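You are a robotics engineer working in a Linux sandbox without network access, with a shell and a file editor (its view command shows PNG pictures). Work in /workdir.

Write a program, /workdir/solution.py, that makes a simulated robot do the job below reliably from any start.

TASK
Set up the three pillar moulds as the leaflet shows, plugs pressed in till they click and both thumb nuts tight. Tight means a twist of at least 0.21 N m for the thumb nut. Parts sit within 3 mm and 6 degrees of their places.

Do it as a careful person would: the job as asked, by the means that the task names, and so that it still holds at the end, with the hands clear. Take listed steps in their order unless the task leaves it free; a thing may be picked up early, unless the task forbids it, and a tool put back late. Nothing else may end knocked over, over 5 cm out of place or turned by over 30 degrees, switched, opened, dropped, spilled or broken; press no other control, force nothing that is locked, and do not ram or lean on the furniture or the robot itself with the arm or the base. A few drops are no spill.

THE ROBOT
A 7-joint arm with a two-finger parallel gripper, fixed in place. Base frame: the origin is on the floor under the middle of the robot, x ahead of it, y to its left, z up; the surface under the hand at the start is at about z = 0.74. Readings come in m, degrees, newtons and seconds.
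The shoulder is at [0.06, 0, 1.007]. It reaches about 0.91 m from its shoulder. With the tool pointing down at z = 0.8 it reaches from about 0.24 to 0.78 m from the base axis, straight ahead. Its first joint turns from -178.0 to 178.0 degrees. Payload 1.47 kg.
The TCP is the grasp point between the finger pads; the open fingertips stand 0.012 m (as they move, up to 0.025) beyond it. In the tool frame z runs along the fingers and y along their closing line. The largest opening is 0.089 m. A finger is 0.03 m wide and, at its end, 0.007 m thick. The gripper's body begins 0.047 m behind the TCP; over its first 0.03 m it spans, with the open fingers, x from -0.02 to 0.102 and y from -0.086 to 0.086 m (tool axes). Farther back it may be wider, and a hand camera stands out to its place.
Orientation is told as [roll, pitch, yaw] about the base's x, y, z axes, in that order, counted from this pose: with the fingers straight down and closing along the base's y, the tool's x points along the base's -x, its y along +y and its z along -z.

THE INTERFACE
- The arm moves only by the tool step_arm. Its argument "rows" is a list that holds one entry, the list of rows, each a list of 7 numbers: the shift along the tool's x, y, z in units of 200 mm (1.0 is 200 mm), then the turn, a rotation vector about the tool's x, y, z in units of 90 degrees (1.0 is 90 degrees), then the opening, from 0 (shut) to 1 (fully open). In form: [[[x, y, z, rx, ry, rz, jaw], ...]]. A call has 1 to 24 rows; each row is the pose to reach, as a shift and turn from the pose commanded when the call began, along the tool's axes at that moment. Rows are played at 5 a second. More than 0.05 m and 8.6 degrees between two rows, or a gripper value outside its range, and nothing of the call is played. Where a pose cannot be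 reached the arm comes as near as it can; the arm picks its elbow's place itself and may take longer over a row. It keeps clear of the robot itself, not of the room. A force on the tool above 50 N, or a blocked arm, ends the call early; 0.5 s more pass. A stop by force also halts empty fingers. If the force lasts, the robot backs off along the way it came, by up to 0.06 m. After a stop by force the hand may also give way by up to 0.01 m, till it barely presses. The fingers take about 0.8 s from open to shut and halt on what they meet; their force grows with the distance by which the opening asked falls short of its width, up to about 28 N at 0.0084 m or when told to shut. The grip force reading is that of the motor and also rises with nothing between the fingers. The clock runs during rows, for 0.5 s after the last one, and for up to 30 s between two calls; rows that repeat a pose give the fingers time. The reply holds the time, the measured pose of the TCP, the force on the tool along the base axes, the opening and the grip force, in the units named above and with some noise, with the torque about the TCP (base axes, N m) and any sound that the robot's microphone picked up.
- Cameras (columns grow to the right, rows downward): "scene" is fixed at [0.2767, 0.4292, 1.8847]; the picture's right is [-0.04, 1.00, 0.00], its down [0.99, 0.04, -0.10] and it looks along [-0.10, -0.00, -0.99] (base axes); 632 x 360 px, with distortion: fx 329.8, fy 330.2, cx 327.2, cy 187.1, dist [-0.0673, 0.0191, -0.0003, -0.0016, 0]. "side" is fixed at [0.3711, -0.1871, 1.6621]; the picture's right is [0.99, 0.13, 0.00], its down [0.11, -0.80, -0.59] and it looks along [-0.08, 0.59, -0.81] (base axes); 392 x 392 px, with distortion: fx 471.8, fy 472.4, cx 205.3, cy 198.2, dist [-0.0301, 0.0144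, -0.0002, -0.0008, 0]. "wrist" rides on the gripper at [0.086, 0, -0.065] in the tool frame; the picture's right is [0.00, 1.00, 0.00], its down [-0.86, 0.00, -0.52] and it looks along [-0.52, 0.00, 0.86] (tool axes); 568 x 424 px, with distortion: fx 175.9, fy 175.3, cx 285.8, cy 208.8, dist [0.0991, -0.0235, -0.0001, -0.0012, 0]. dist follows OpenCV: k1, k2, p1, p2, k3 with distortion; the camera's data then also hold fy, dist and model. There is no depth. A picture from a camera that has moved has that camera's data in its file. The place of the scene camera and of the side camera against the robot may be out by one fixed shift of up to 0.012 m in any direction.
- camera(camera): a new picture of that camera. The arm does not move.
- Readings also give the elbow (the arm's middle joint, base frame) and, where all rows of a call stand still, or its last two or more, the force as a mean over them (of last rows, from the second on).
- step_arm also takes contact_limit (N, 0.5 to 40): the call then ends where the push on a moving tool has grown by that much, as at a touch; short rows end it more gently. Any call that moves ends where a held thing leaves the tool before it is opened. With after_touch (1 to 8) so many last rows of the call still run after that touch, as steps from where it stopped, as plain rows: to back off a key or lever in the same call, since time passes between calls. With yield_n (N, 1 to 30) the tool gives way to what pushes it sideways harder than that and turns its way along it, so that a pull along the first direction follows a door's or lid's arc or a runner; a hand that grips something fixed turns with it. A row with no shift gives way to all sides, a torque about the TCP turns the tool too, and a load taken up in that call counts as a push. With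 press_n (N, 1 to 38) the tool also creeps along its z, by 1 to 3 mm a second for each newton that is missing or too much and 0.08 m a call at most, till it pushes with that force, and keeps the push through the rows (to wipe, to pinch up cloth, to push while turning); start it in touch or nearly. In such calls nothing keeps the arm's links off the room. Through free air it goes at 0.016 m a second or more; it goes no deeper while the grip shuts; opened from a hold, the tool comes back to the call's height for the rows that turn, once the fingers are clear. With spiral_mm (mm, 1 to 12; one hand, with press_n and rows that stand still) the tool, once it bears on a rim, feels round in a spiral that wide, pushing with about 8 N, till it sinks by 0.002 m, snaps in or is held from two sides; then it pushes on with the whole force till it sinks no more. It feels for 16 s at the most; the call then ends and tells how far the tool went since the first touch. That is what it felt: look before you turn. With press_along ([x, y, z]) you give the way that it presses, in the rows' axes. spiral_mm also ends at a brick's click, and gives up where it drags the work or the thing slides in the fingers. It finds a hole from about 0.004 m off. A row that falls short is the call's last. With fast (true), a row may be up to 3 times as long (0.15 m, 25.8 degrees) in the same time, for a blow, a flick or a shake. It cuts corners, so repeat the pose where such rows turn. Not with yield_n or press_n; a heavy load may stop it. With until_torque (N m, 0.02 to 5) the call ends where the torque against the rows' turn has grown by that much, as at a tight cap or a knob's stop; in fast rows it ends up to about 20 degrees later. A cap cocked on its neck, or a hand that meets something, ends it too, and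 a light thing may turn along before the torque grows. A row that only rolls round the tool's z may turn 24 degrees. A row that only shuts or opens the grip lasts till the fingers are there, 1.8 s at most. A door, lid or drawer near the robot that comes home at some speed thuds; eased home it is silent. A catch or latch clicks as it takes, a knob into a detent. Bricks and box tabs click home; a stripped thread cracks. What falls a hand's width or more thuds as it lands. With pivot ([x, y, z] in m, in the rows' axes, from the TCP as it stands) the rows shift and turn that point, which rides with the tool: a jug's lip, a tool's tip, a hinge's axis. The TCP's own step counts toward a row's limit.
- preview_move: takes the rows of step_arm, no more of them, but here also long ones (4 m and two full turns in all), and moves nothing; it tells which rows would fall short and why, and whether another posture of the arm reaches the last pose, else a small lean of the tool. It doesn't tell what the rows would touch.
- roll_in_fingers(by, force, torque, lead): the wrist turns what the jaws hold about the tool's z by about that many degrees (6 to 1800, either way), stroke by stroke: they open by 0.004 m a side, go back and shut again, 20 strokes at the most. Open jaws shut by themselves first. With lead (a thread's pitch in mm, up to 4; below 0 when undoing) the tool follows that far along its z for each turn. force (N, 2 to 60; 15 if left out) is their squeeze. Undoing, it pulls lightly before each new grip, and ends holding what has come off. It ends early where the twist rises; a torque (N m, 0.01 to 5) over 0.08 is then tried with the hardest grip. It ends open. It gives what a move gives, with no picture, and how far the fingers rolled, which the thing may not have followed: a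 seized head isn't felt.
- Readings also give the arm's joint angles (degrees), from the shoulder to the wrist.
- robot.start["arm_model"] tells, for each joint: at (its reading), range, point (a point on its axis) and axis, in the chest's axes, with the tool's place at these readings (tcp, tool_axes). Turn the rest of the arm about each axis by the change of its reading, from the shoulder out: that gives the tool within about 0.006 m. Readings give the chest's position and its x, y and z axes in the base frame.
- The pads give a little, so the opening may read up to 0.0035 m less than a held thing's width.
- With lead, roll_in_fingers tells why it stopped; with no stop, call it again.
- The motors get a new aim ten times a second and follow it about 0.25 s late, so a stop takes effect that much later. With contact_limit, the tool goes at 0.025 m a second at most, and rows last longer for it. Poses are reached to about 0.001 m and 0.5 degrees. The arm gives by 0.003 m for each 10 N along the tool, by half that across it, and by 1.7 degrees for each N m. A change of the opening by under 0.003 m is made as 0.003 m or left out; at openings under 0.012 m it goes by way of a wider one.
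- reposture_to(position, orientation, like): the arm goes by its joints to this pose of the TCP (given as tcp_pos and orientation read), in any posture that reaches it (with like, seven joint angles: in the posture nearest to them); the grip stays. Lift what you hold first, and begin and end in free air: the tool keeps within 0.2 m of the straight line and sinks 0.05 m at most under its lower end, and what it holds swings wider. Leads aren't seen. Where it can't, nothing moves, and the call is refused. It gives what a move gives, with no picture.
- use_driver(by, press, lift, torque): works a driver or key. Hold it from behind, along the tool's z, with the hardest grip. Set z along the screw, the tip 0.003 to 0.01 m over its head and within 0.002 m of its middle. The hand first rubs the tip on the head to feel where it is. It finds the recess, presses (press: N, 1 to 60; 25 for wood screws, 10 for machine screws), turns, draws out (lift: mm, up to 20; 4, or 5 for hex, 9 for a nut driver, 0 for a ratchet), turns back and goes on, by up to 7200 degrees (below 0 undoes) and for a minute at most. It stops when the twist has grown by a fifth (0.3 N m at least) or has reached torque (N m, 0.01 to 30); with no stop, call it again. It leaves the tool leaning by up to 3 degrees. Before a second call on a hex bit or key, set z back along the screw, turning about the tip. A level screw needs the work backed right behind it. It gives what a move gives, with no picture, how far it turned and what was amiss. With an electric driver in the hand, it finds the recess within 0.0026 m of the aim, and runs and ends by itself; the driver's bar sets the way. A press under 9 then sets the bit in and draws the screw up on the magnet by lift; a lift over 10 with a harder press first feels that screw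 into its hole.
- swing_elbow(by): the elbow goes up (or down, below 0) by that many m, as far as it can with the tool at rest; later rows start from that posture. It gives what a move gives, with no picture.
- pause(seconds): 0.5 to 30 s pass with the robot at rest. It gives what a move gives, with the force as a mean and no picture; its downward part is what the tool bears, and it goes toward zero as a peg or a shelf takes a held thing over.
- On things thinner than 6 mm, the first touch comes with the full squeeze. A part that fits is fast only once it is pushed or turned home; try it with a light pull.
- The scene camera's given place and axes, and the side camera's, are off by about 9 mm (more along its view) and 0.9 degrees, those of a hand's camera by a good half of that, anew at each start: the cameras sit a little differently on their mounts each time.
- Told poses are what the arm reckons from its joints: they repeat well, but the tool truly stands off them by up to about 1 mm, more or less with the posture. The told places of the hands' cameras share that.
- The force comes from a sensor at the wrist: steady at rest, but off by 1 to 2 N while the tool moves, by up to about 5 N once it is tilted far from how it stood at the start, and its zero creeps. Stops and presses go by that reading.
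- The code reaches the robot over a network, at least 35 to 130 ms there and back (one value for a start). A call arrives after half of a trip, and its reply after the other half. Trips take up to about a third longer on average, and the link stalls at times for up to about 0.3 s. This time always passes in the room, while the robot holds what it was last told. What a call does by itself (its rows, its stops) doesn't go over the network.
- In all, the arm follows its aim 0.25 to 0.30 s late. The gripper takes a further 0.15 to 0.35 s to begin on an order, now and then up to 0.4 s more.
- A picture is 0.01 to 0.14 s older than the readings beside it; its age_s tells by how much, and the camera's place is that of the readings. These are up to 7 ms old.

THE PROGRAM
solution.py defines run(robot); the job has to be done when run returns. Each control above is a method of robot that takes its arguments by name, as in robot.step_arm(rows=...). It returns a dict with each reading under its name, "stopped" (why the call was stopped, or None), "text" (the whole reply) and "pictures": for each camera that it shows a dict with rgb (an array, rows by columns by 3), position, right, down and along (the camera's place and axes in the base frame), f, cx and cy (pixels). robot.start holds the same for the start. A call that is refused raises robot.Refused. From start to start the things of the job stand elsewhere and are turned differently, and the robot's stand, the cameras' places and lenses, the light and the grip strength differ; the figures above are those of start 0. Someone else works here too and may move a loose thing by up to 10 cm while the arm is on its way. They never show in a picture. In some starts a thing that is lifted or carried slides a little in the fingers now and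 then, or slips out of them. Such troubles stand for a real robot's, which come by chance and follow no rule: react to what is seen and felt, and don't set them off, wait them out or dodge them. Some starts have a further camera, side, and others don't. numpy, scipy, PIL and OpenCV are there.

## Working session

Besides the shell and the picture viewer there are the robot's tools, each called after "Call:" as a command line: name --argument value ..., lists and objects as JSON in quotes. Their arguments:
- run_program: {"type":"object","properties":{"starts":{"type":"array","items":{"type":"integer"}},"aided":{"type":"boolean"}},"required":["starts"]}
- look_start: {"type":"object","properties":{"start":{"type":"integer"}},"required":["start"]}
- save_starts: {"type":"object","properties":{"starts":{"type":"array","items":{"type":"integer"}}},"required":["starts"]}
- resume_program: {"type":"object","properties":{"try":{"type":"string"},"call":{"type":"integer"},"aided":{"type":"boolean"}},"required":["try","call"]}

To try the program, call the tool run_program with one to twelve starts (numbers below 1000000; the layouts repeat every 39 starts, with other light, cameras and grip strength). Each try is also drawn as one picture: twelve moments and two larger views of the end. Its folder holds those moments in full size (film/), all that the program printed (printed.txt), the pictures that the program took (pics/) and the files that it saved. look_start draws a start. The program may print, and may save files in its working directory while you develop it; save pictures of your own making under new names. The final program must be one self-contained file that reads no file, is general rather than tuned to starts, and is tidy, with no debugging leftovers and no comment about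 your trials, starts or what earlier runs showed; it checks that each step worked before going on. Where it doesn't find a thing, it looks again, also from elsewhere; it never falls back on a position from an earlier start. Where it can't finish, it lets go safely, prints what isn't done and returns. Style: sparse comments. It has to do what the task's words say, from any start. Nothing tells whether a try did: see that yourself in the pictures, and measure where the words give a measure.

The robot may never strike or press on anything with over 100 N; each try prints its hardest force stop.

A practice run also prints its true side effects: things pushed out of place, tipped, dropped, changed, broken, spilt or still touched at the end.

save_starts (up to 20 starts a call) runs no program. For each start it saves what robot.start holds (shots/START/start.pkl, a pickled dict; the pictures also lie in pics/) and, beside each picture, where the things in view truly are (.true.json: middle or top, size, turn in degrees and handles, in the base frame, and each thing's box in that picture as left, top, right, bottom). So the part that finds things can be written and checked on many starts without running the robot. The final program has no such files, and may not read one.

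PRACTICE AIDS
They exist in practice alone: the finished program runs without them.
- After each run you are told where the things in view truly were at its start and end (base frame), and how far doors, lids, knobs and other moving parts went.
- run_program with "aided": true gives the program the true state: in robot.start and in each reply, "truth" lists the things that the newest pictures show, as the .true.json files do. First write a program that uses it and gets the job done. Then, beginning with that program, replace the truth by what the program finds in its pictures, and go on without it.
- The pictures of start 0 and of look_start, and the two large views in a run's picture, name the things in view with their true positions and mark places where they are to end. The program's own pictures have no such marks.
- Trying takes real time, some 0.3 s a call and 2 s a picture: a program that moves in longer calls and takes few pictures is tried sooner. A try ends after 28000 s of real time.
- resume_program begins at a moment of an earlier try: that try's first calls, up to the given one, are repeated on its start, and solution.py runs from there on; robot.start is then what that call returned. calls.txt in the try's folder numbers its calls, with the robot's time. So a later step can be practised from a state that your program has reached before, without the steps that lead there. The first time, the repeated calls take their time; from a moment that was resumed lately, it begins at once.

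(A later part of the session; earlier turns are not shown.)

```bash
cd /workdir; wc -l src/*; cat src/a_arm.py src/c_things.py
```

```text
  250 src/a_arm.py
  242 src/b_view.py
  262 src/c_things.py
  283 src/d_plan.py
  321 src/e_job.py
   59 src/x_survey.py
   66 src/z_dev.py
 1483 total
"""Sets up three pillar moulds: plugs, tubes, wick bar, thumb nuts, wick pins.

Lengths are in mm and angles in degrees. Places are in the bench frame: its origin lies on
the table under the middle of the mould base, x runs along the base, y away from the robot.
A hand pose is (x, y, z, yaw, tilt): the camera side of the hand faces yaw, and the fingers
lean that way by tilt.
"""
import functools
import heapq
import itertools
import re
from dataclasses import dataclass, field, replace

import cv2
import numpy as np
from scipy.spatial.transform import Rotation

TABLE_Z = 740.0
FULL_OPEN = 88.8
UP = np.array([0.0, 0.0, 1.0])


class Trouble(Exception):
    """A step did not go as planned."""


def wrap(angle):
    return (angle + 180.0) % 360.0 - 180.0


def heading(yaw):
    a = np.radians(yaw)
    return np.stack([np.cos(a), np.sin(a), np.zeros_like(a)], -1)


def bearing(v):
    return np.degrees(np.arctan2(v[..., 1], v[..., 0]))


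def norm(v):
    return np.linalg.norm(v, axis=-1)


def unit(v):
    return v / (norm(v)[..., None] + 1e-12)


def spin(yaw):
    return np.stack([heading(yaw), heading(yaw + 90.0), UP], -1)


def tool_axes(pose):
    pose = np.asarray(pose, float)
    ahead, tilt = heading(pose[..., 3]), np.radians(pose[..., 4:5])
    x = np.cos(tilt) * ahead + np.sin(tilt) * UP
    z = np.sin(tilt) * ahead - np.cos(tilt) * UP
    return np.stack([x, np.cross(z, x), z], -1)


def raised(pose, by):
    return np.asarray(pose, float) + [0, 0, by, 0, 0]


@dataclass
class Frame:
    """The bench frame, as seen from the robot's base."""
    origin: np.ndarray
    yaw: float

    def point(self, p):
        return (p - self.origin) @ spin(self.yaw)

    def axes(self, axes):
        return spin(self.yaw).T @ axes


# ---------------------------------------------------------------- the hand's shape

CAMERA_IN_TOOL = np.array([85.0, 0.0, -66.0])


def tip_reach(opening):
    """How far the fingertips stand beyond the TCP."""
    return np.sqrt(55.0 ** 2 - (opening / 2 - 9) ** 2) - 29.9


def block_points(near, far, spacing=5.0):
    """Surface points of a block between two rectangles, each (x0, x1, y0, y1, z)."""
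    near, far = np.array(near, float), np.array(far, float)
    sizes = (max(near[1] - near[0], far[1] - far[0]), max(near[3] - near[2], far[3] - far[2]),
             abs(far - near).max())
    a, b, c = np.meshgrid(*(np.linspace(0, 1, int(size / spacing) + 2) for size in sizes))
    shell = (a % 1 == 0) | (b % 1 == 0) | (c % 1 == 0)
    a, b, cut = a[shell], b[shell], near + c[shell][:, None] * (far - near)
    return np.stack([cut[:, 0] + a * (cut[:, 1] - cut[:, 0]),
                     cut[:, 2] + b * (cut[:, 3] - cut[:, 2]), cut[:, 4]], 1)


@functools.lru_cache(None)
def hand_pieces(opening):
    """Convex pieces of the hand, as points in the tool frame."""
    tip, gap = tip_reach(opening), opening / 2
    elbow_y = np.interp(opening, [0, 40, 89], [53, 70, 86])
    elbow_z = np.interp(opening, [0, 40, 89], [-40, -51, -70])
    pad, knuckle = (-15.5, 15.5, gap, gap + 7), (-15.5, 15.5, gap, gap + 13)
    elbow = (-15.5, 15.5, min(gap, 25), elbow_y)
    finger = [block_points((*pad, tip), (*pad, tip - 12)),
              block_points((*knuckle, tip - 12), (*knuckle, tip - 38)),
              block_points((*knuckle, tip - 38), (*elbow, elbow_z + 6), 6),
              block_points((*elbow, elbow_z + 6), (-15.5, 15.5, 25, 50, -100), 8)]
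    pieces = finger + [piece * [1, -1, 1] for piece in finger] + [
        block_points((-23, 23, -51, 51, -47), (-38, 38, -51, 51, -100), 6),
        block_points((-38, 38, -51, 51, -100), (-40, 40, -56, 51, -175), 10),
        block_points((-40, 40, -40, 40, -175), (-45, 45, -45, 45, -300), 16),
        block_points((-56, -33, -19, 19, -80), (-56, -33, -19, 19, -120), 6)]
    for piece in pieces:
        chamfer = max(76, elbow_y + 7) - abs(piece[:, 1])
        piece[:, 0] = np.clip(piece[:, 0], -chamfer, chamfer)
    camera = block_points((-13, 13, -13, 13, 1), (-13, 13, -13, 13, -25))
    return pieces + [CAMERA_IN_TOOL + camera @ Rotation.from_euler("y", -31, degrees=True).as_matrix().T,
                     block_points((70, 98, -12, 12, -88), (30, 60, -12, 12, -130), 8)]


# ---------------------------------------------------------------- the arm

class Arm:
    def __init__(self, robot):
        self.robot = robot
        self.reply = robot.start
        self.frame = Frame(np.array([0.0, 0.0, TABLE_Z]), 0.0)
        self.opening = FULL_OPEN
        model = robot.start["arm_model"]
        joints = np.array(model["point"]) * 1000
        chest = np.array(robot.start["chest position"]) * 1000
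        self.shoulder_in_base = chest + joints[0] @ np.array(robot.start["chest axes"])
        self.span = norm(joints[3] - joints[1]) + norm(joints[4] - joints[3])
        to_tcp = np.array(model["tcp"]) * 1000 - joints[4]
        self.hand_length = abs(to_tcp @ np.array(model["axis"][6]))
        self.wrist_link = np.sqrt(to_tcp @ to_tcp - self.hand_length ** 2)

    @property
    def shoulder(self):
        return self.frame.point(self.shoulder_in_base)

    @property
    def tcp(self):
        return self.frame.point(np.array(self.reply["tcp_pos"]) * 1000)

    @property
    def axes(self):
        turn = Rotation.from_euler("xyz", self.reply["orientation"], degrees=True)
        return self.frame.axes(turn.as_matrix() @ np.diag([-1.0, 1.0, -1.0]))

    @property
    def pose(self):
        axes = self.axes
        return np.array([*self.tcp, bearing(axes[:, 1]) + 90, np.degrees(np.arcsin(axes[2, 0]))])

    @property
    def width(self):
        return self.reply["grip_width"] * 1000

    @property
    def wound(self):
        joints = np.abs(self.reply["joint angles"])
        return joints[0] > 150 or joints[2] > 100 or joints[4] > 90

    def twist(self, poses):
        """About the last joint's angle: 0 with the camera facing away from the robot."""
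        poses = np.asarray(poses, float)
        return wrap(poses[..., 3] - bearing(poses[..., :3] - self.shoulder))

    def wrist(self, poses):
        """Where the forearm ends, and where the hand's axis passes it."""
        poses = np.asarray(poses, float)
        z = tool_axes(poses)[..., 2]
        head = poses[..., :3] - self.hand_length * z
        back = self.shoulder - head
        return head + self.wrist_link * unit(back - (back * z).sum(-1)[..., None] * z), head

    def forearm(self, pose):
        wrist, head = self.wrist(pose)
        return np.vstack([np.linspace(head, wrist, 4), np.linspace(wrist, (wrist + self.shoulder) / 2, 10)])

    def slack(self, poses):
        """How far the wrist stays from the outer and the inner end of its reach."""
        distance = norm(self.wrist(poses)[0] - self.shoulder)
        return np.minimum(self.span - distance, distance - 110)

    def line(self, start, goal, step=45.0, turn=8.0):
        """Poses from start to goal, turning the way that the last joint allows."""
        start, goal = np.array(start, float), np.array(goal, float)
        swing = wrap(bearing(goal[:3] - self.shoulder) - bearing(start[:3] - self.shoulder))
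        turned = swing + self.twist(goal) - self.twist(start)
        if abs(wrap(goal[3] - start[3])) < 6:
            turned = wrap(goal[3] - start[3])
        change = np.array([*(goal - start)[:3], turned, goal[4] - start[4]])
        count = int(max(norm(change[:3]) / step, norm(change[3:]) / turn)) + 1
        return start + np.arange(1, count + 1)[:, None] / count * change

    def play(self, poses, **options):
        """One call of rows, counted from the measured pose. Tells whether it ran through."""
        tcp, axes = self.tcp, self.axes
        rows = [[*((pose[:3] - tcp) @ axes / 200),
                 *(Rotation.from_matrix(axes.T @ tool_axes(pose)).as_rotvec(degrees=True) / 90),
                 np.clip(self.opening / FULL_OPEN, 0, 1)] for pose in poses]
        self.reply = self.robot.step_arm(rows=[np.array(rows).tolist()], **options)
        return not self.reply["stopped"] and not any("out of reach" in key for key in self.reply)

    def follow(self, poses):
        poses = list(poses)
        while poses:
            batch, poses = poses[:23], poses[23:]
            if not self.play(batch + batch[-1:]):
                raise Trouble(self.reply["stopped"] or "a pose is out of reach")

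    def move(self, goal, step=45.0):
        self.follow(self.line(self.pose, goal, step))

    def grip(self, opening):
        self.opening = opening
        self.reply = self.robot.step_arm(rows=[[[0, 0, 0, 0, 0, 0, min(opening / FULL_OPEN, 1)]]])

    def touch(self, goal, force=3.0, step=2.0):
        """Goes gently towards goal till something is in the way. Returns the height left."""
        step = max(step, norm(goal[:3] - self.tcp) / 22)
        self.play(self.line(self.pose, goal, step), contact_limit=force)
        if "left the tool" in (self.reply["stopped"] or ""):
            raise Trouble(self.reply["stopped"])
        return self.tcp[2] - goal[2]

    def press(self, force, rows=2, **options):
        self.play([self.pose] * rows, press_n=force, press_along=(-UP @ self.axes).tolist(), **options)

    def roll(self, by, force, torque, lead):
        self.reply = self.robot.roll_in_fingers(by=float(by), force=force, torque=torque, lead=lead)
        self.opening = self.width
        return abs(self.reply["fingers rolled"])

    def unwind(self, pose):
        """Goes to pose with the elbow up and the arm in one upright plane."""
        place = self.frame.origin + spin(self.frame.yaw) @ pose[:3]
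        axes = spin(self.frame.yaw) @ tool_axes(pose) @ np.diag([-1.0, 1.0, -1.0])
        like = [bearing(place - self.shoulder_in_base), -10, 0, 110, 0, 80, -self.twist(pose)]
        self.reply = self.robot.reposture_to(position=(place / 1000).tolist(), like=[float(q) for q in like],
                                             orientation=Rotation.from_matrix(axes).as_euler("xyz", degrees=True).tolist())

    def picture(self, camera="wrist"):
        return self.robot.camera(camera=camera)["pictures"][camera]


# ---------------------------------------------------------------- the things on the table

COLOURS = ("yellow", "red", "blue")
TAN = np.array([0, 0, -1.0])
TINTS = np.array([[0, 1.0, -1.0], [1.0, -1.0, 0], [-1.0, 0, 1.0]])
PLUG_FOOT, PLUG_FLANGE, PLUG_HEIGHT = 8.2, 13.3, 24.3
TUBE_HEIGHT, TUBE_WALL = 80.0, 2.7
BAR_HALF, BAR_HEIGHT = (125.0, 9.0), 14.0
NUT_COLLAR, NUT_RADIUS, NUT_HEIGHT = 4.0, 13.6, 15.2
PIN_LENGTH, PIN_HEAD, PIN_RADIUS, PIN_FOOT = 117.0, 19.0, 7.5, 8.0
BLOCK_HALF, BLOCK_HEIGHT = (65.0, 25.0), 40.0
LEAFLET_HALF, LEAFLET_HEIGHT, LEAFLET_LEAN = 210.0, 300.0, 0.17


@dataclass(eq=False)
class Part:
    kind: str
    size: int = 0
    at: np.ndarray = None       # the middle of its underside
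    yaw: float = 0.0
    seated: bool = False

    def __str__(self):
        which = {"plug": COLOURS, "tube": ("slim", "medium", "wide")}.get(self.kind)
        return f"{which[self.size]} {self.kind}" if which else self.kind

    @property
    def stack(self):
        """Its shape as cylinders (radius, bottom, top); the last one is gripped."""
        more = 4.0 * self.size
        return {"plug": [(18.8 + more, PLUG_FOOT, PLUG_FLANGE), (14.1 + more, PLUG_FLANGE, PLUG_HEIGHT)],
                "tube": [(18 + more, 0, TUBE_HEIGHT)],
                "bar": [(BAR_HALF[1], 0, BAR_HEIGHT)],
                "nut": [(NUT_RADIUS, NUT_COLLAR, NUT_HEIGHT)],
                "pin": [(PIN_RADIUS, PIN_LENGTH - PIN_HEAD, PIN_LENGTH)]}[self.kind]

    @property
    def radius(self):
        return max(radius for radius, _, _ in self.stack)

    @property
    def height(self):
        return self.stack[-1][2]

    @property
    def width(self):
        return 2 * self.stack[-1][0]

    @property
    def prism(self):
        """The room it takes: x, y, yaw, half length, half width, rounding, top."""
        top = self.at[2] + self.height
        if self.kind == "bar":
            return (*self.at[:2], self.yaw, *BAR_HALF, 0, top)
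        return (*self.at[:2], 0, 0, 0, self.radius, top)

    def outline(self, view):
        top = self.at + self.height * UP
        if self.kind == "tube":
            return circle(top, self.radius - TUBE_WALL, count=48)
        if self.kind == "bar":
            along = heading(self.yaw)
            return np.vstack([circle(top + x * along, 8.7, tint, 16) for x, tint in zip(SOCKET_X, TINTS)]
                             + [circle(top + x * along, 4.6, DARK, 16) for x in POST_X])
        if self.kind == "nut":
            return np.vstack([silhouette(view, self.at, self.stack, TINTS[0]), circle(top, 3.9, count=24)])
        return silhouette(view, self.at, self.stack, DARK if self.kind == "pin" else TINTS[self.size])


def beside(points, prism):
    """How far points are from an upright prism, seen from above."""
    x, y, yaw, length, width, rounding, _ = prism
    flat = abs((points[..., :2] - [x, y]) @ spin(yaw)[:2, :2]) - [length, width]
    return norm(np.maximum(flat, 0)) + np.minimum(flat.max(-1), 0) - rounding


@dataclass
class Leaflet:
    at: np.ndarray              # the middle of its front foot edge
    yaw: float

    def face(self, xs, zs):
        x, z = np.meshgrid(xs, zs)
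        return self.at + np.stack([x, z * LEAFLET_LEAN, z], -1) @ spin(self.yaw).T

    def local(self, points):
        """Along its foot, in front of its leaning face, and up."""
        x, y, z = np.moveaxis((points - self.at) @ spin(self.yaw), -1, 0)
        return x, (z * LEAFLET_LEAN - y) / np.hypot(1, LEAFLET_LEAN), z

    def distance(self, points):
        x, ahead, z = self.local(points)
        gaps = np.stack([ahead, abs(x) - LEAFLET_HALF, z - LEAFLET_HEIGHT], -1)
        return norm(np.maximum(gaps, 0)) + np.minimum(gaps.max(-1), 0)

    def covers(self, eye, points):
        (eye_x, near, _), (x, far, _) = self.local(eye), self.local(points)
        across = eye_x + (x - eye_x) * near / np.maximum(near - far, 1e-6)
        return (far < 4) & (np.minimum(abs(across), abs(x)) < LEAFLET_HALF + 2)


def find_leaflet(views):
    """Its face is the plane on which the views agree; its sides show against the tan wall."""
    def agreement(guess):
        face = Leaflet(np.array([0, guess[0], 0]), guess[1]).face(np.arange(-120, 121, 3), np.arange(15, 200, 3))
        prints = []
        for view in near:
            rgb, seen = view.colours(face)
            grey = np.log(rgb.mean(-1) + 0.1)
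            detail = np.clip(grey - cv2.GaussianBlur(grey, (0, 0), 4), -0.15, 0.15)
            prints.append(detail * cv2.erode(np.float32(seen), np.ones((5, 5))))
        return (sum(prints) ** 2 - sum(one ** 2 for one in prints)).sum()

    near = [view for view in views if abs(view.position[0]) < 200]
    y, yaw = max(itertools.product(range(50, 170, 5), range(-15, 16, 3)), key=agreement)
    y, yaw = max(itertools.product(range(y - 4, y + 5), range(yaw - 2, yaw + 3)), key=agreement)
    leaflet = Leaflet(np.array([0.0, y, 0.0]), yaw)
    xs = np.arange(-450, 451)
    face = leaflet.face(xs, np.arange(130, 230, 3))
    step = np.r_[np.ones(25), -np.ones(25)]
    score = np.zeros(len(xs))
    for view in views:
        rgb, seen = view.colours(face)
        tan = ramp(chroma(rgb)[1], 0.02, 0.08)
        score += (smooth(tan, step[None]) * (smooth(seen, abs(step)[None]) > 49.5)).sum(0)
    width = int(2 * LEAFLET_HALF)
    middle = xs[np.argmax(score[:-width] - score[width:])] + LEAFLET_HALF
    return Leaflet(leaflet.at + middle * heading(yaw), yaw)


def find_table(views, leaflet):
    """The white table's left, right, front and back edges; the wall rises from the last."""
    def outline(values, view):
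        left, right, front, back = values
        edges = np.vstack([segment([left, -90, 0], [left, 180, 0], [1, 0, 0], count=16),
                           segment([right, -90, 0], [right, 180, 0], [-1, 0, 0], TAN, 16),
                           segment([-460, front, 0], [460, front, 0], [0, 1, 0], count=40),
                           segment([-460, back, 0], [460, back, 0], [0, -1, 0], TAN, 60)])
        return only(edges, ~leaflet.covers(view.position, edges[:, :3]))

    return fit_outline(views, [-485, 485, -115, 205], outline, (20, 10, 4, 2))


def chroma(rgb):
    """Red against green, and green against blue."""
    total = rgb.sum(-1) + 0.05
    return (rgb[..., 0] - rgb[..., 1]) / total, (rgb[..., 1] - rgb[..., 2]) / total


def ramp(value, low, high):
    return np.clip((value - low) / (high - low), 0, 1)


def looks(colour, rgb):
    """How much each pixel has this colour, from 0 to 1."""
    redness, yellowness = chroma(rgb)
    if colour == "yellow":
        return ramp(yellowness, 0.11, 0.16) * ramp(yellowness - redness, 0.0, 0.05)
    if colour == "red":
        return ramp(redness - yellowness, 0.08, 0.16)
    if colour == "blue":
        return ramp(-yellowness, 0.06, 0.11)
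    return ramp(rgb.mean(-1), 0.6, 0.45) * ramp(abs(redness), 0.07, 0.045) * ramp(abs(yellowness + 0.01), 0.09, 0.06)


def ring_kernel(inner, outer, step):
    half = int(outer / step) + 1
    offsets = plane_grid(*[step * np.arange(-half, half + 1)] * 2, 0)
    weight = ramp(norm(offsets), inner - step / 2, inner + step / 2) * ramp(norm(offsets), outer + step / 2, outer - step / 2)
    return np.float32(weight / weight.sum()), np.float32(unit(offsets))


def smooth(image, kernel):
    return cv2.filter2D(np.float32(image), -1, kernel, borderType=cv2.BORDER_CONSTANT)


def blob(colour, radius, gap):
    """Scores a patch of one colour with other colours round it."""
    def score(rgb, seen, step):
        mask = looks(colour, rgb) * seen
        disc, ring = ring_kernel(-9, radius - 1, step)[0], ring_kernel(radius + gap, radius + gap + 5, step)[0]
        support = smooth(seen, disc)
        return smooth(mask, disc) / (support + 0.01) - smooth(mask, ring) / (smooth(seen, ring) + 0.01), support
    return score


def rim(radius):
    """Scores a grey ring that is darker inside."""
    def score(rgb, seen, step):
        grey = np.log(rgb.mean(-1) + 0.1)
        slope = np.stack([cv2.Sobel(grey, -1, *order) / 8 / step for order in ((1, 0), (0, 1))], -1)
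        slope *= (seen / np.hypot(norm(slope), 0.03))[..., None]
        ring, outward = ring_kernel(radius - TUBE_WALL - 1, radius - TUBE_WALL + 0.5, step)
        rise = sum(smooth(slope[..., k], ring * outward[..., k]) for k in (0, 1))
        redness, yellowness = chroma(rgb)
        tinted = np.maximum(ramp(abs(redness), 0.03, 0.06), ramp(abs(yellowness), 0.05, 0.1)) * seen
        support = smooth(seen, ring)
        return (rise - smooth(tinted, ring_kernel(radius - TUBE_WALL + 0.5, radius - 0.5, step)[0])) / (support + 0.01), support
    return score


def score_map(views, leaflet, grid, score):
    """A score over a level grid, averaged over the views; steep ones count most."""
    total = weights = 0
    for view in views:
        rgb, seen = view.colours(grid)
        value, support = score(rgb, seen & ~leaflet.covers(view.position, grid), grid[0, 1, 0] - grid[0, 0, 0])
        weight = ramp(support, 0.5, 0.9) * unit(view.position - grid)[..., 2] ** 4
        total, weights = total + weight * value, weights + weight
    return total / (weights + 0.02)


def spot(part, views, leaflet, area, others=()):
    """The likeliest place of a part within (x0, x1, y0, y1), apart from the others: score, part."""
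    def grid_at(z, step=2.0, margin=32):
        return plane_grid(np.arange(area[0] - margin, area[1] + margin, step),
                          np.arange(area[2] - margin, area[3] + margin, step), part.at[2] + z)

    if part.kind == "bar":
        grid = grid_at(BAR_HEIGHT, margin=90)
        yellow, score, blue = (score_map(views, leaflet, grid, blob(colour, 8, 3)) for colour in COLOURS)
    else:
        grid, scorer = {
            "plug": lambda: (grid_at(PLUG_FLANGE), blob(COLOURS[part.size], part.radius, 4)),
            "tube": lambda: (grid_at(TUBE_HEIGHT, 1.0), rim(part.radius)),
            "nut": lambda: (grid_at(NUT_HEIGHT - 5), blob("yellow", NUT_RADIUS, 2)),
            "pin": lambda: (grid_at(PIN_LENGTH - PIN_HEAD / 2), blob("black", PIN_RADIUS, 6)),
        }[part.kind]()
        score = score_map(views, leaflet, grid, scorer)
    x, y = grid[..., 0], grid[..., 1]
    score[(x < area[0]) | (x > area[1]) | (y < area[2]) | (y > area[3])] = -1
    for other in others:
        score[beside(grid, other.prism) < part.radius - 4] = -1
    if part.kind != "bar":
        best = np.unravel_index(score.argmax(), score.shape)
        return score[best], replace(part, at=np.array([x[best], y[best], part.at[2]]))

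    cells = np.column_stack(np.unravel_index(np.argsort(-score, axis=None)[:60], score.shape))
    yaws = np.arange(-180, 180, 1.0)
    total = score[tuple(cells.T)][:, None]
    for marks, offset in ((yellow, SOCKET_X[0]), (blue, SOCKET_X[2])):
        there = np.float32(cells[:, None, ::-1] + heading(yaws)[:, :2] * (offset - SOCKET_X[1]) / 2)
        total = total + cv2.remap(np.float32(marks), there[..., 0], there[..., 1], cv2.INTER_LINEAR)
    cell, turn = np.unravel_index(total.argmax(), total.shape)
    at = grid[tuple(cells[cell])] - SOCKET_X[1] * heading(yaws[turn]) - BAR_HEIGHT * UP
    return total.max() / 3, replace(part, at=at, yaw=yaws[turn])


def measure(part, views, directions=np.eye(3)[:2], reaches=(5, 3, 2)):
    """Shifts the part along these directions till its outline fits the nearest views: share, part."""
    views = [view for view in views if view.colours(part.outline(view)[:, :3])[1].mean() > 0.2]
    views = sorted(views, key=lambda view: norm(view.position - part.at))[:3]
    if not views:
        return 0.0, part

    def moved(values):
        return replace(part, at=part.at + values[1:] @ directions, yaw=part.yaw + values[0])

    values, share = fit_outline(views, np.zeros(len(directions) + 1),
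                                lambda values, view: moved(values).outline(view), reaches, 0.05)
    return share, moved(values)
```

```bash
cd /workdir; cat src/e_job.py
```

```text
# ---------------------------------------------------------------- the job

KIT = ([("plug", size) for size in (0, 1, 2)] + [("tube", size) for size in (2, 1, 0)]
       + [("bar", 0)] + [("nut", 0)] * 2 + [("pin", 0)] * 3)
SURE = {"plug": 0.65, "tube": 0.55, "bar": 0.5, "nut": 0.35, "pin": 0.75}
THREAD_LEAD = 1.25
TIGHT = 0.3


class Job:
    def __init__(self, robot):
        self.arm = Arm(robot)
        self.mount = np.zeros(6)
        self.bench = None
        self.held = None

    # ------------------------------------------------------------ looking

    def look(self, margin=3):
        arm = self.arm
        view = View(arm.picture()).locate(arm.frame, self.mount)
        view.hide_hand(arm.tcp, arm.axes, arm.width, margin)
        view.balance()
        return view

    def find_base(self):
        """A rough frame from any camera; the arm steps aside while it hides the base."""
        arm = self.arm
        pictures = arm.robot.start["pictures"]
        for swing in (0, 40, -80, 120, None):
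            error, frame = min((spot_base(View(picture)) for picture in pictures.values()), key=lambda found: found[0])
            if error < 45:
                return frame
            if swing is not None:
                azimuth = bearing(arm.tcp - arm.shoulder) + swing
                arm.move([*(arm.shoulder + 280 * heading(azimuth))[:2], 420, azimuth + arm.twist(arm.pose) / 2, 0])
                pictures = {camera: arm.picture(camera) for camera in pictures}
        raise Trouble("the mould base is not in sight")

    def sweep(self, shift=0.0, height=340.0, margin=3):
        """Pictures of the whole table."""
        arm = self.arm
        views = []
        for x in (np.arange(-450, 451, 150) + shift) * (1 if arm.tcp[0] < 0 else -1):
            tilt = np.interp(norm([x, 20] - arm.shoulder[:2]), [400, 785], [10, 33])
            eye = np.array([x, 75 - 2.5 * tilt - abs(shift) / 2, height])
            pose = np.array([0, 0, 0, bearing(eye - arm.shoulder), tilt])
            pose[:3] = eye - tool_axes(pose) @ CAMERA_IN_TOOL
            while arm.slack(pose) < 20:
                pose[:3] -= 5 * heading(pose[3])
            self.travel(pose)
            views.append(self.look(margin))
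        return views

    def survey(self):
        arm = self.arm
        arm.frame = self.find_base()
        x, y, z, yaw, tilt = arm.pose
        arm.move([x, min(y, -20), max(z, 330), yaw, tilt])
        side = 1 if arm.twist(arm.pose) > 0 else -1
        views = []
        for x, y, z, turn in ((40, -20, 270, 90), (60, -20, 185, 90), (0, -45, 185, 0),
                              (-60, -20, 185, -90), (-40, -20, 270, -90)):
            arm.move([side * x, y, z, 90 + side * turn, 0])
            views.append(self.look(12))
        frames = [frame for error, frame in map(spot_base, views[::4]) if error < 45] or [arm.frame]
        arm.frame = Frame((frames[0].origin + frames[-1].origin) / 2,
                          frames[0].yaw + wrap(frames[-1].yaw - frames[0].yaw) / 2)
        arm.move(arm.pose + [0, -20, 0, 0, 0])
        views += self.sweep(margin=12)
        arm.frame, self.mount, share = calibrate(views, arm.frame)
        if share < 0.6:
            raise Trouble("the mould base could not be measured")
        for view in views:
            view.locate(arm.frame, self.mount).balance()
        leaflet = find_leaflet(views)
        self.bench = Bench(arm, leaflet, find_table(views, leaflet)[0])
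        self.take_stock(views[5:])

    def take_stock(self, views=None):
        """Finds all the parts that are not in place yet."""
        bench = self.bench
        seated = [part for part in bench.parts if part.seated]
        wanted = list(KIT)
        for part in seated:
            wanted.remove((part.kind, part.size * (part.kind != "pin")))
        for shift, height in ((0, 340), (50, 300), (-50, 370)):
            views = views or self.sweep(shift, height)
            found, missing = [], []
            for kind, size in wanted:
                part = Part(kind, size, PIN_FOOT * (kind == "pin") * UP)
                score, part = spot(part, views, bench.leaflet, bench.edges, seated + found)
                if score > SURE[kind]:
                    found.append(measure(part, views)[1])
                else:
                    missing.append(str(part))
            if not missing:
                break
            views = None
        else:
            raise Trouble("not found: " + ", ".join(missing))
        bench.parts = seated + found
        pins = np.array([pin.at for pin in bench.loose("pin")])
        if len(pins) == 3:
            row = max((a - b for a in pins for b in pins), key=norm)
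            bench.block = (*pins.mean(0)[:2], bearing(row), *BLOCK_HALF, 0, BLOCK_HEIGHT)

    def sight(self, part):
        """Corrects the part's place by a new picture."""
        view = self.look()
        x, y = part.at[:2]
        score, seen = spot(part, [view], self.bench.leaflet, (x - 8, x + 8, y - 8, y + 8))
        share, seen = measure(seen, [view])
        if score < 0.35 or share < 0.4 or norm(seen.at - part.at) > 6:
            raise Trouble(f"the {part} is not where it was")
        part.at, part.yaw = seen.at, seen.yaw

    def in_hand(self):
        """The held part, where the grasp has it."""
        part, grasp = self.held
        pose = self.arm.pose
        now = replace(part, yaw=part.yaw + pose[3] - grasp.yaw)
        return replace(now, at=part.at + pose[:3] - replace(grasp, yaw=pose[3], tilt=pose[4]).pose(now)[:3])

    def check_hold(self, directions, guesses):
        """Sees how far the held part sits off its place in the fingers along one of the directions."""
        part, grasp = self.held
        if part.kind != "pin":
            views, expected = [self.look(1)], self.in_hand()
            share, seen = max((measure(replace(expected, at=expected.at + guess * directions[0]), views, directions, (3, 2))
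                               for guess in guesses), key=lambda fit: fit[0])
            if share > 0.5:
                grasp.shift = grasp.shift + (seen.at - expected.at) @ self.arm.axes * [1, 0, 1]

    # ------------------------------------------------------------ moving things

    def travel(self, goal):
        arm = self.arm
        if not self.bench:
            return arm.move(goal)
        load = (body_points(self.in_hand()) - arm.tcp) @ arm.axes if self.held else None
        arm.follow(self.bench.route(arm.pose, goal, arm.opening or arm.width, load))

    def straighten(self):
        arm = self.arm
        azimuth = bearing(-arm.shoulder)
        pose = np.array([*(arm.shoulder + 300 * heading(azimuth))[:2], 400, azimuth, 0])
        self.travel(pose)
        arm.unwind(pose)

    def reach_down(self, pose, part):
        if self.arm.touch(pose, 5, 4) > 2:
            raise Trouble(f"something is in the way of the hand at the {part}")

    def pick(self, part, grasp):
        arm, bench = self.arm, self.bench
        turn = grasp.yaw - part.yaw
        arm.opening = part.width + PLAY
        self.travel(bench.above(grasp.pose(part), part))
        self.sight(part)
        self.reach_down(raised(grasp.pose(part), part.height - GRIP_Z[part.kind] + 25), part)
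        self.sight(part)
        if part.kind == "bar":
            grasp.yaw = part.yaw + turn
        pose = grasp.pose(part)
        arm.move(raised(pose, arm.tcp[2] - pose[2] - 12))
        self.reach_down(pose, part)
        arm.grip(0)
        if abs(arm.width - part.width) > 2.5:
            raise Trouble(f"the grip missed the {part}")
        bench.parts.remove(part)
        grasp.shift = (pose[:3] - arm.tcp) @ arm.axes * [1, 0, 1]
        self.held = part, grasp
        self.check_hold([heading(grasp.yaw), heading(grasp.yaw + 90)], (0, -3, 3))

    def carry(self, goal, height):
        """Brings the held part this far over goal. Returns the hand's pose with the part at goal."""
        part, grasp = self.held
        yaw = self.bench.release(part, grasp, goal).yaw
        self.travel(raised(replace(grasp, yaw=yaw).pose(goal), height + 8))
        self.check_hold([-UP, heading(yaw + 90)], (0, 4, 8, 12))
        pose = replace(grasp, yaw=yaw).pose(goal)
        self.arm.move(raised(pose, height), 30)
        return pose

    def let_go(self, part):
        arm = self.arm
        arm.grip(part.width + PLAY)
        self.held = None
        self.bench.parts.append(part)
        arm.move(raised(arm.pose, part.height - GRIP_Z[part.kind] + 25), 20)
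        share, seen = measure(part, [self.look()], [UP, heading(arm.pose[3] + 90)], (4, 3, 2))
        if part.seated and (share < 0.4 or norm(seen.at - part.at) > 5):
            print(f"the {part} does not sit right", share, seen.at - part.at)

    def set_down(self, goal):
        pose = self.carry(goal, 10)
        if self.arm.touch(raised(pose, -6)) > 12:
            raise Trouble(f"there is no room to set the {goal} down")

    def fit_plug(self, goal):
        arm = self.arm
        pose = self.carry(goal, 15)
        if arm.touch(raised(pose, -3), 4) > 6.5:
            arm.press(30, spiral_mm=4)
        for force in (25, 38, 38):
            if "snap" not in arm.reply.get("heard", ""):
                arm.press(force, 12)
        if "snap" not in arm.reply.get("heard", ""):
            raise Trouble(f"the {goal} does not click")

    def slide_on(self, goal, depth, force):
        arm = self.arm
        pose = self.carry(goal, depth + 8)
        for _ in range(3):
            if arm.touch(np.r_[arm.tcp[:2], pose[2] - 4, pose[3:]]) < 7:
                return
            arm.press(force, spiral_mm=4)
        raise Trouble(f"the {goal} does not go home")

    def fit_tube(self, goal):
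        self.slide_on(goal, PLUG_HEIGHT - PLUG_FLANGE, 12)

    def fit_bar(self, goal):
        self.slide_on(goal, POST_TOP - SEAT_Z["bar"], 10)

    def fit_nut(self, goal):
        arm = self.arm
        arm.touch(raised(self.carry(goal, 8), -6))
        arm.press(8, spiral_mm=3)
        goal.at[2] -= 2
        if self.screw(goal, 1700, 15):
            raise Trouble("a nut binds on its post")

    def screw(self, nut, angle, force):
        """Turns a nut down by that angle, or till it is tight, and tells which."""
        arm = self.arm
        first, last = self.bench.stroke(nut)
        slips = 0
        while angle > 10:
            if arm.opening:
                arm.move(Grasp(first).pose(nut))
            turned = arm.roll(min(angle, first - last), force, TIGHT, THREAD_LEAD)
            nut.at[2] = max(nut.at[2] - THREAD_LEAD * turned / 360, BAR_TOP)
            angle -= turned
            stop = arm.reply["stopped"] or ""
            slips += "slip" in stop
            if "torque asked" in stop or slips > 3 and float(re.search(r"([\d.]+) N m", stop)[1]) > 0.23:
                return True
            if stop and "slip" not in stop or slips > 6:
                raise Trouble(stop)
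        return False

    def tighten(self, nut):
        arm = self.arm
        pose = Grasp(self.bench.stroke(nut)[0]).pose(nut)
        arm.opening = nut.width + PLAY
        self.travel(raised(pose, 25))
        self.reach_down(pose, nut)
        if not self.screw(nut, 1500, 40):
            raise Trouble("a nut does not get tight")

    def fit_pin(self, goal):
        arm = self.arm
        depth = BAR_TOP - SEAT_Z["pin"]
        pose = self.carry(goal, depth + 14)
        ahead, aside = heading(pose[3]), heading(pose[3] + 90)
        offsets = [1.2 * (i + j % 2 / 2) * ahead + j * aside for i in range(-5, 6) for j in range(-3, 4)]
        for offset in sorted(offsets, key=lambda offset: np.hypot(offset @ ahead, 2.2 * offset @ aside))[:40]:
            aim = pose + [*offset, 0, 0]
            arm.move(np.r_[aim[:2], arm.tcp[2], aim[3:]])
            if arm.touch(raised(aim, depth - 8), 1.5, 1) < 2:
                break
            arm.move(raised(arm.pose, 3))
        else:
            raise Trouble("a pin does not find its hole")
        if arm.touch(raised(aim, -3), 3, 5) > 15:
            raise Trouble("a pin does not go home")

    def transfer(self, part, grasp, goal):
        self.pick(part, grasp)
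        fit = getattr(self, "fit_" + part.kind) if goal.seated else self.set_down
        fit(goal)
        self.let_go(goal)

    def work(self):
        arm = self.arm
        self.survey()
        tight = False
        for _ in range(36):
            if arm.wound:
                self.straighten()
            if not tight and all(part.kind == "pin" for part in self.bench.loose()):
                nuts = [part for part in self.bench.parts if part.kind == "nut"]
                for nut in (nuts[1], nuts[0], nuts[1]):
                    self.tighten(nut)
                tight = True
            if not self.bench.loose():
                break
            move = self.bench.next_move()
            try:
                self.transfer(*move)
            except Trouble as trouble:
                print(trouble)
                if self.held and "left the tool" not in str(trouble):
                    raise
                self.held = None
                arm.opening = move[0].width + PLAY
                arm.move(raised(arm.pose, max(0, 190 - arm.tcp[2])))
                self.take_stock()
        self.straighten()


def run(robot):
    job = Job(robot)
    try:
        job.work()
        print("done")
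    except (Trouble, robot.Refused) as trouble:
        print("Not done:", trouble)
```

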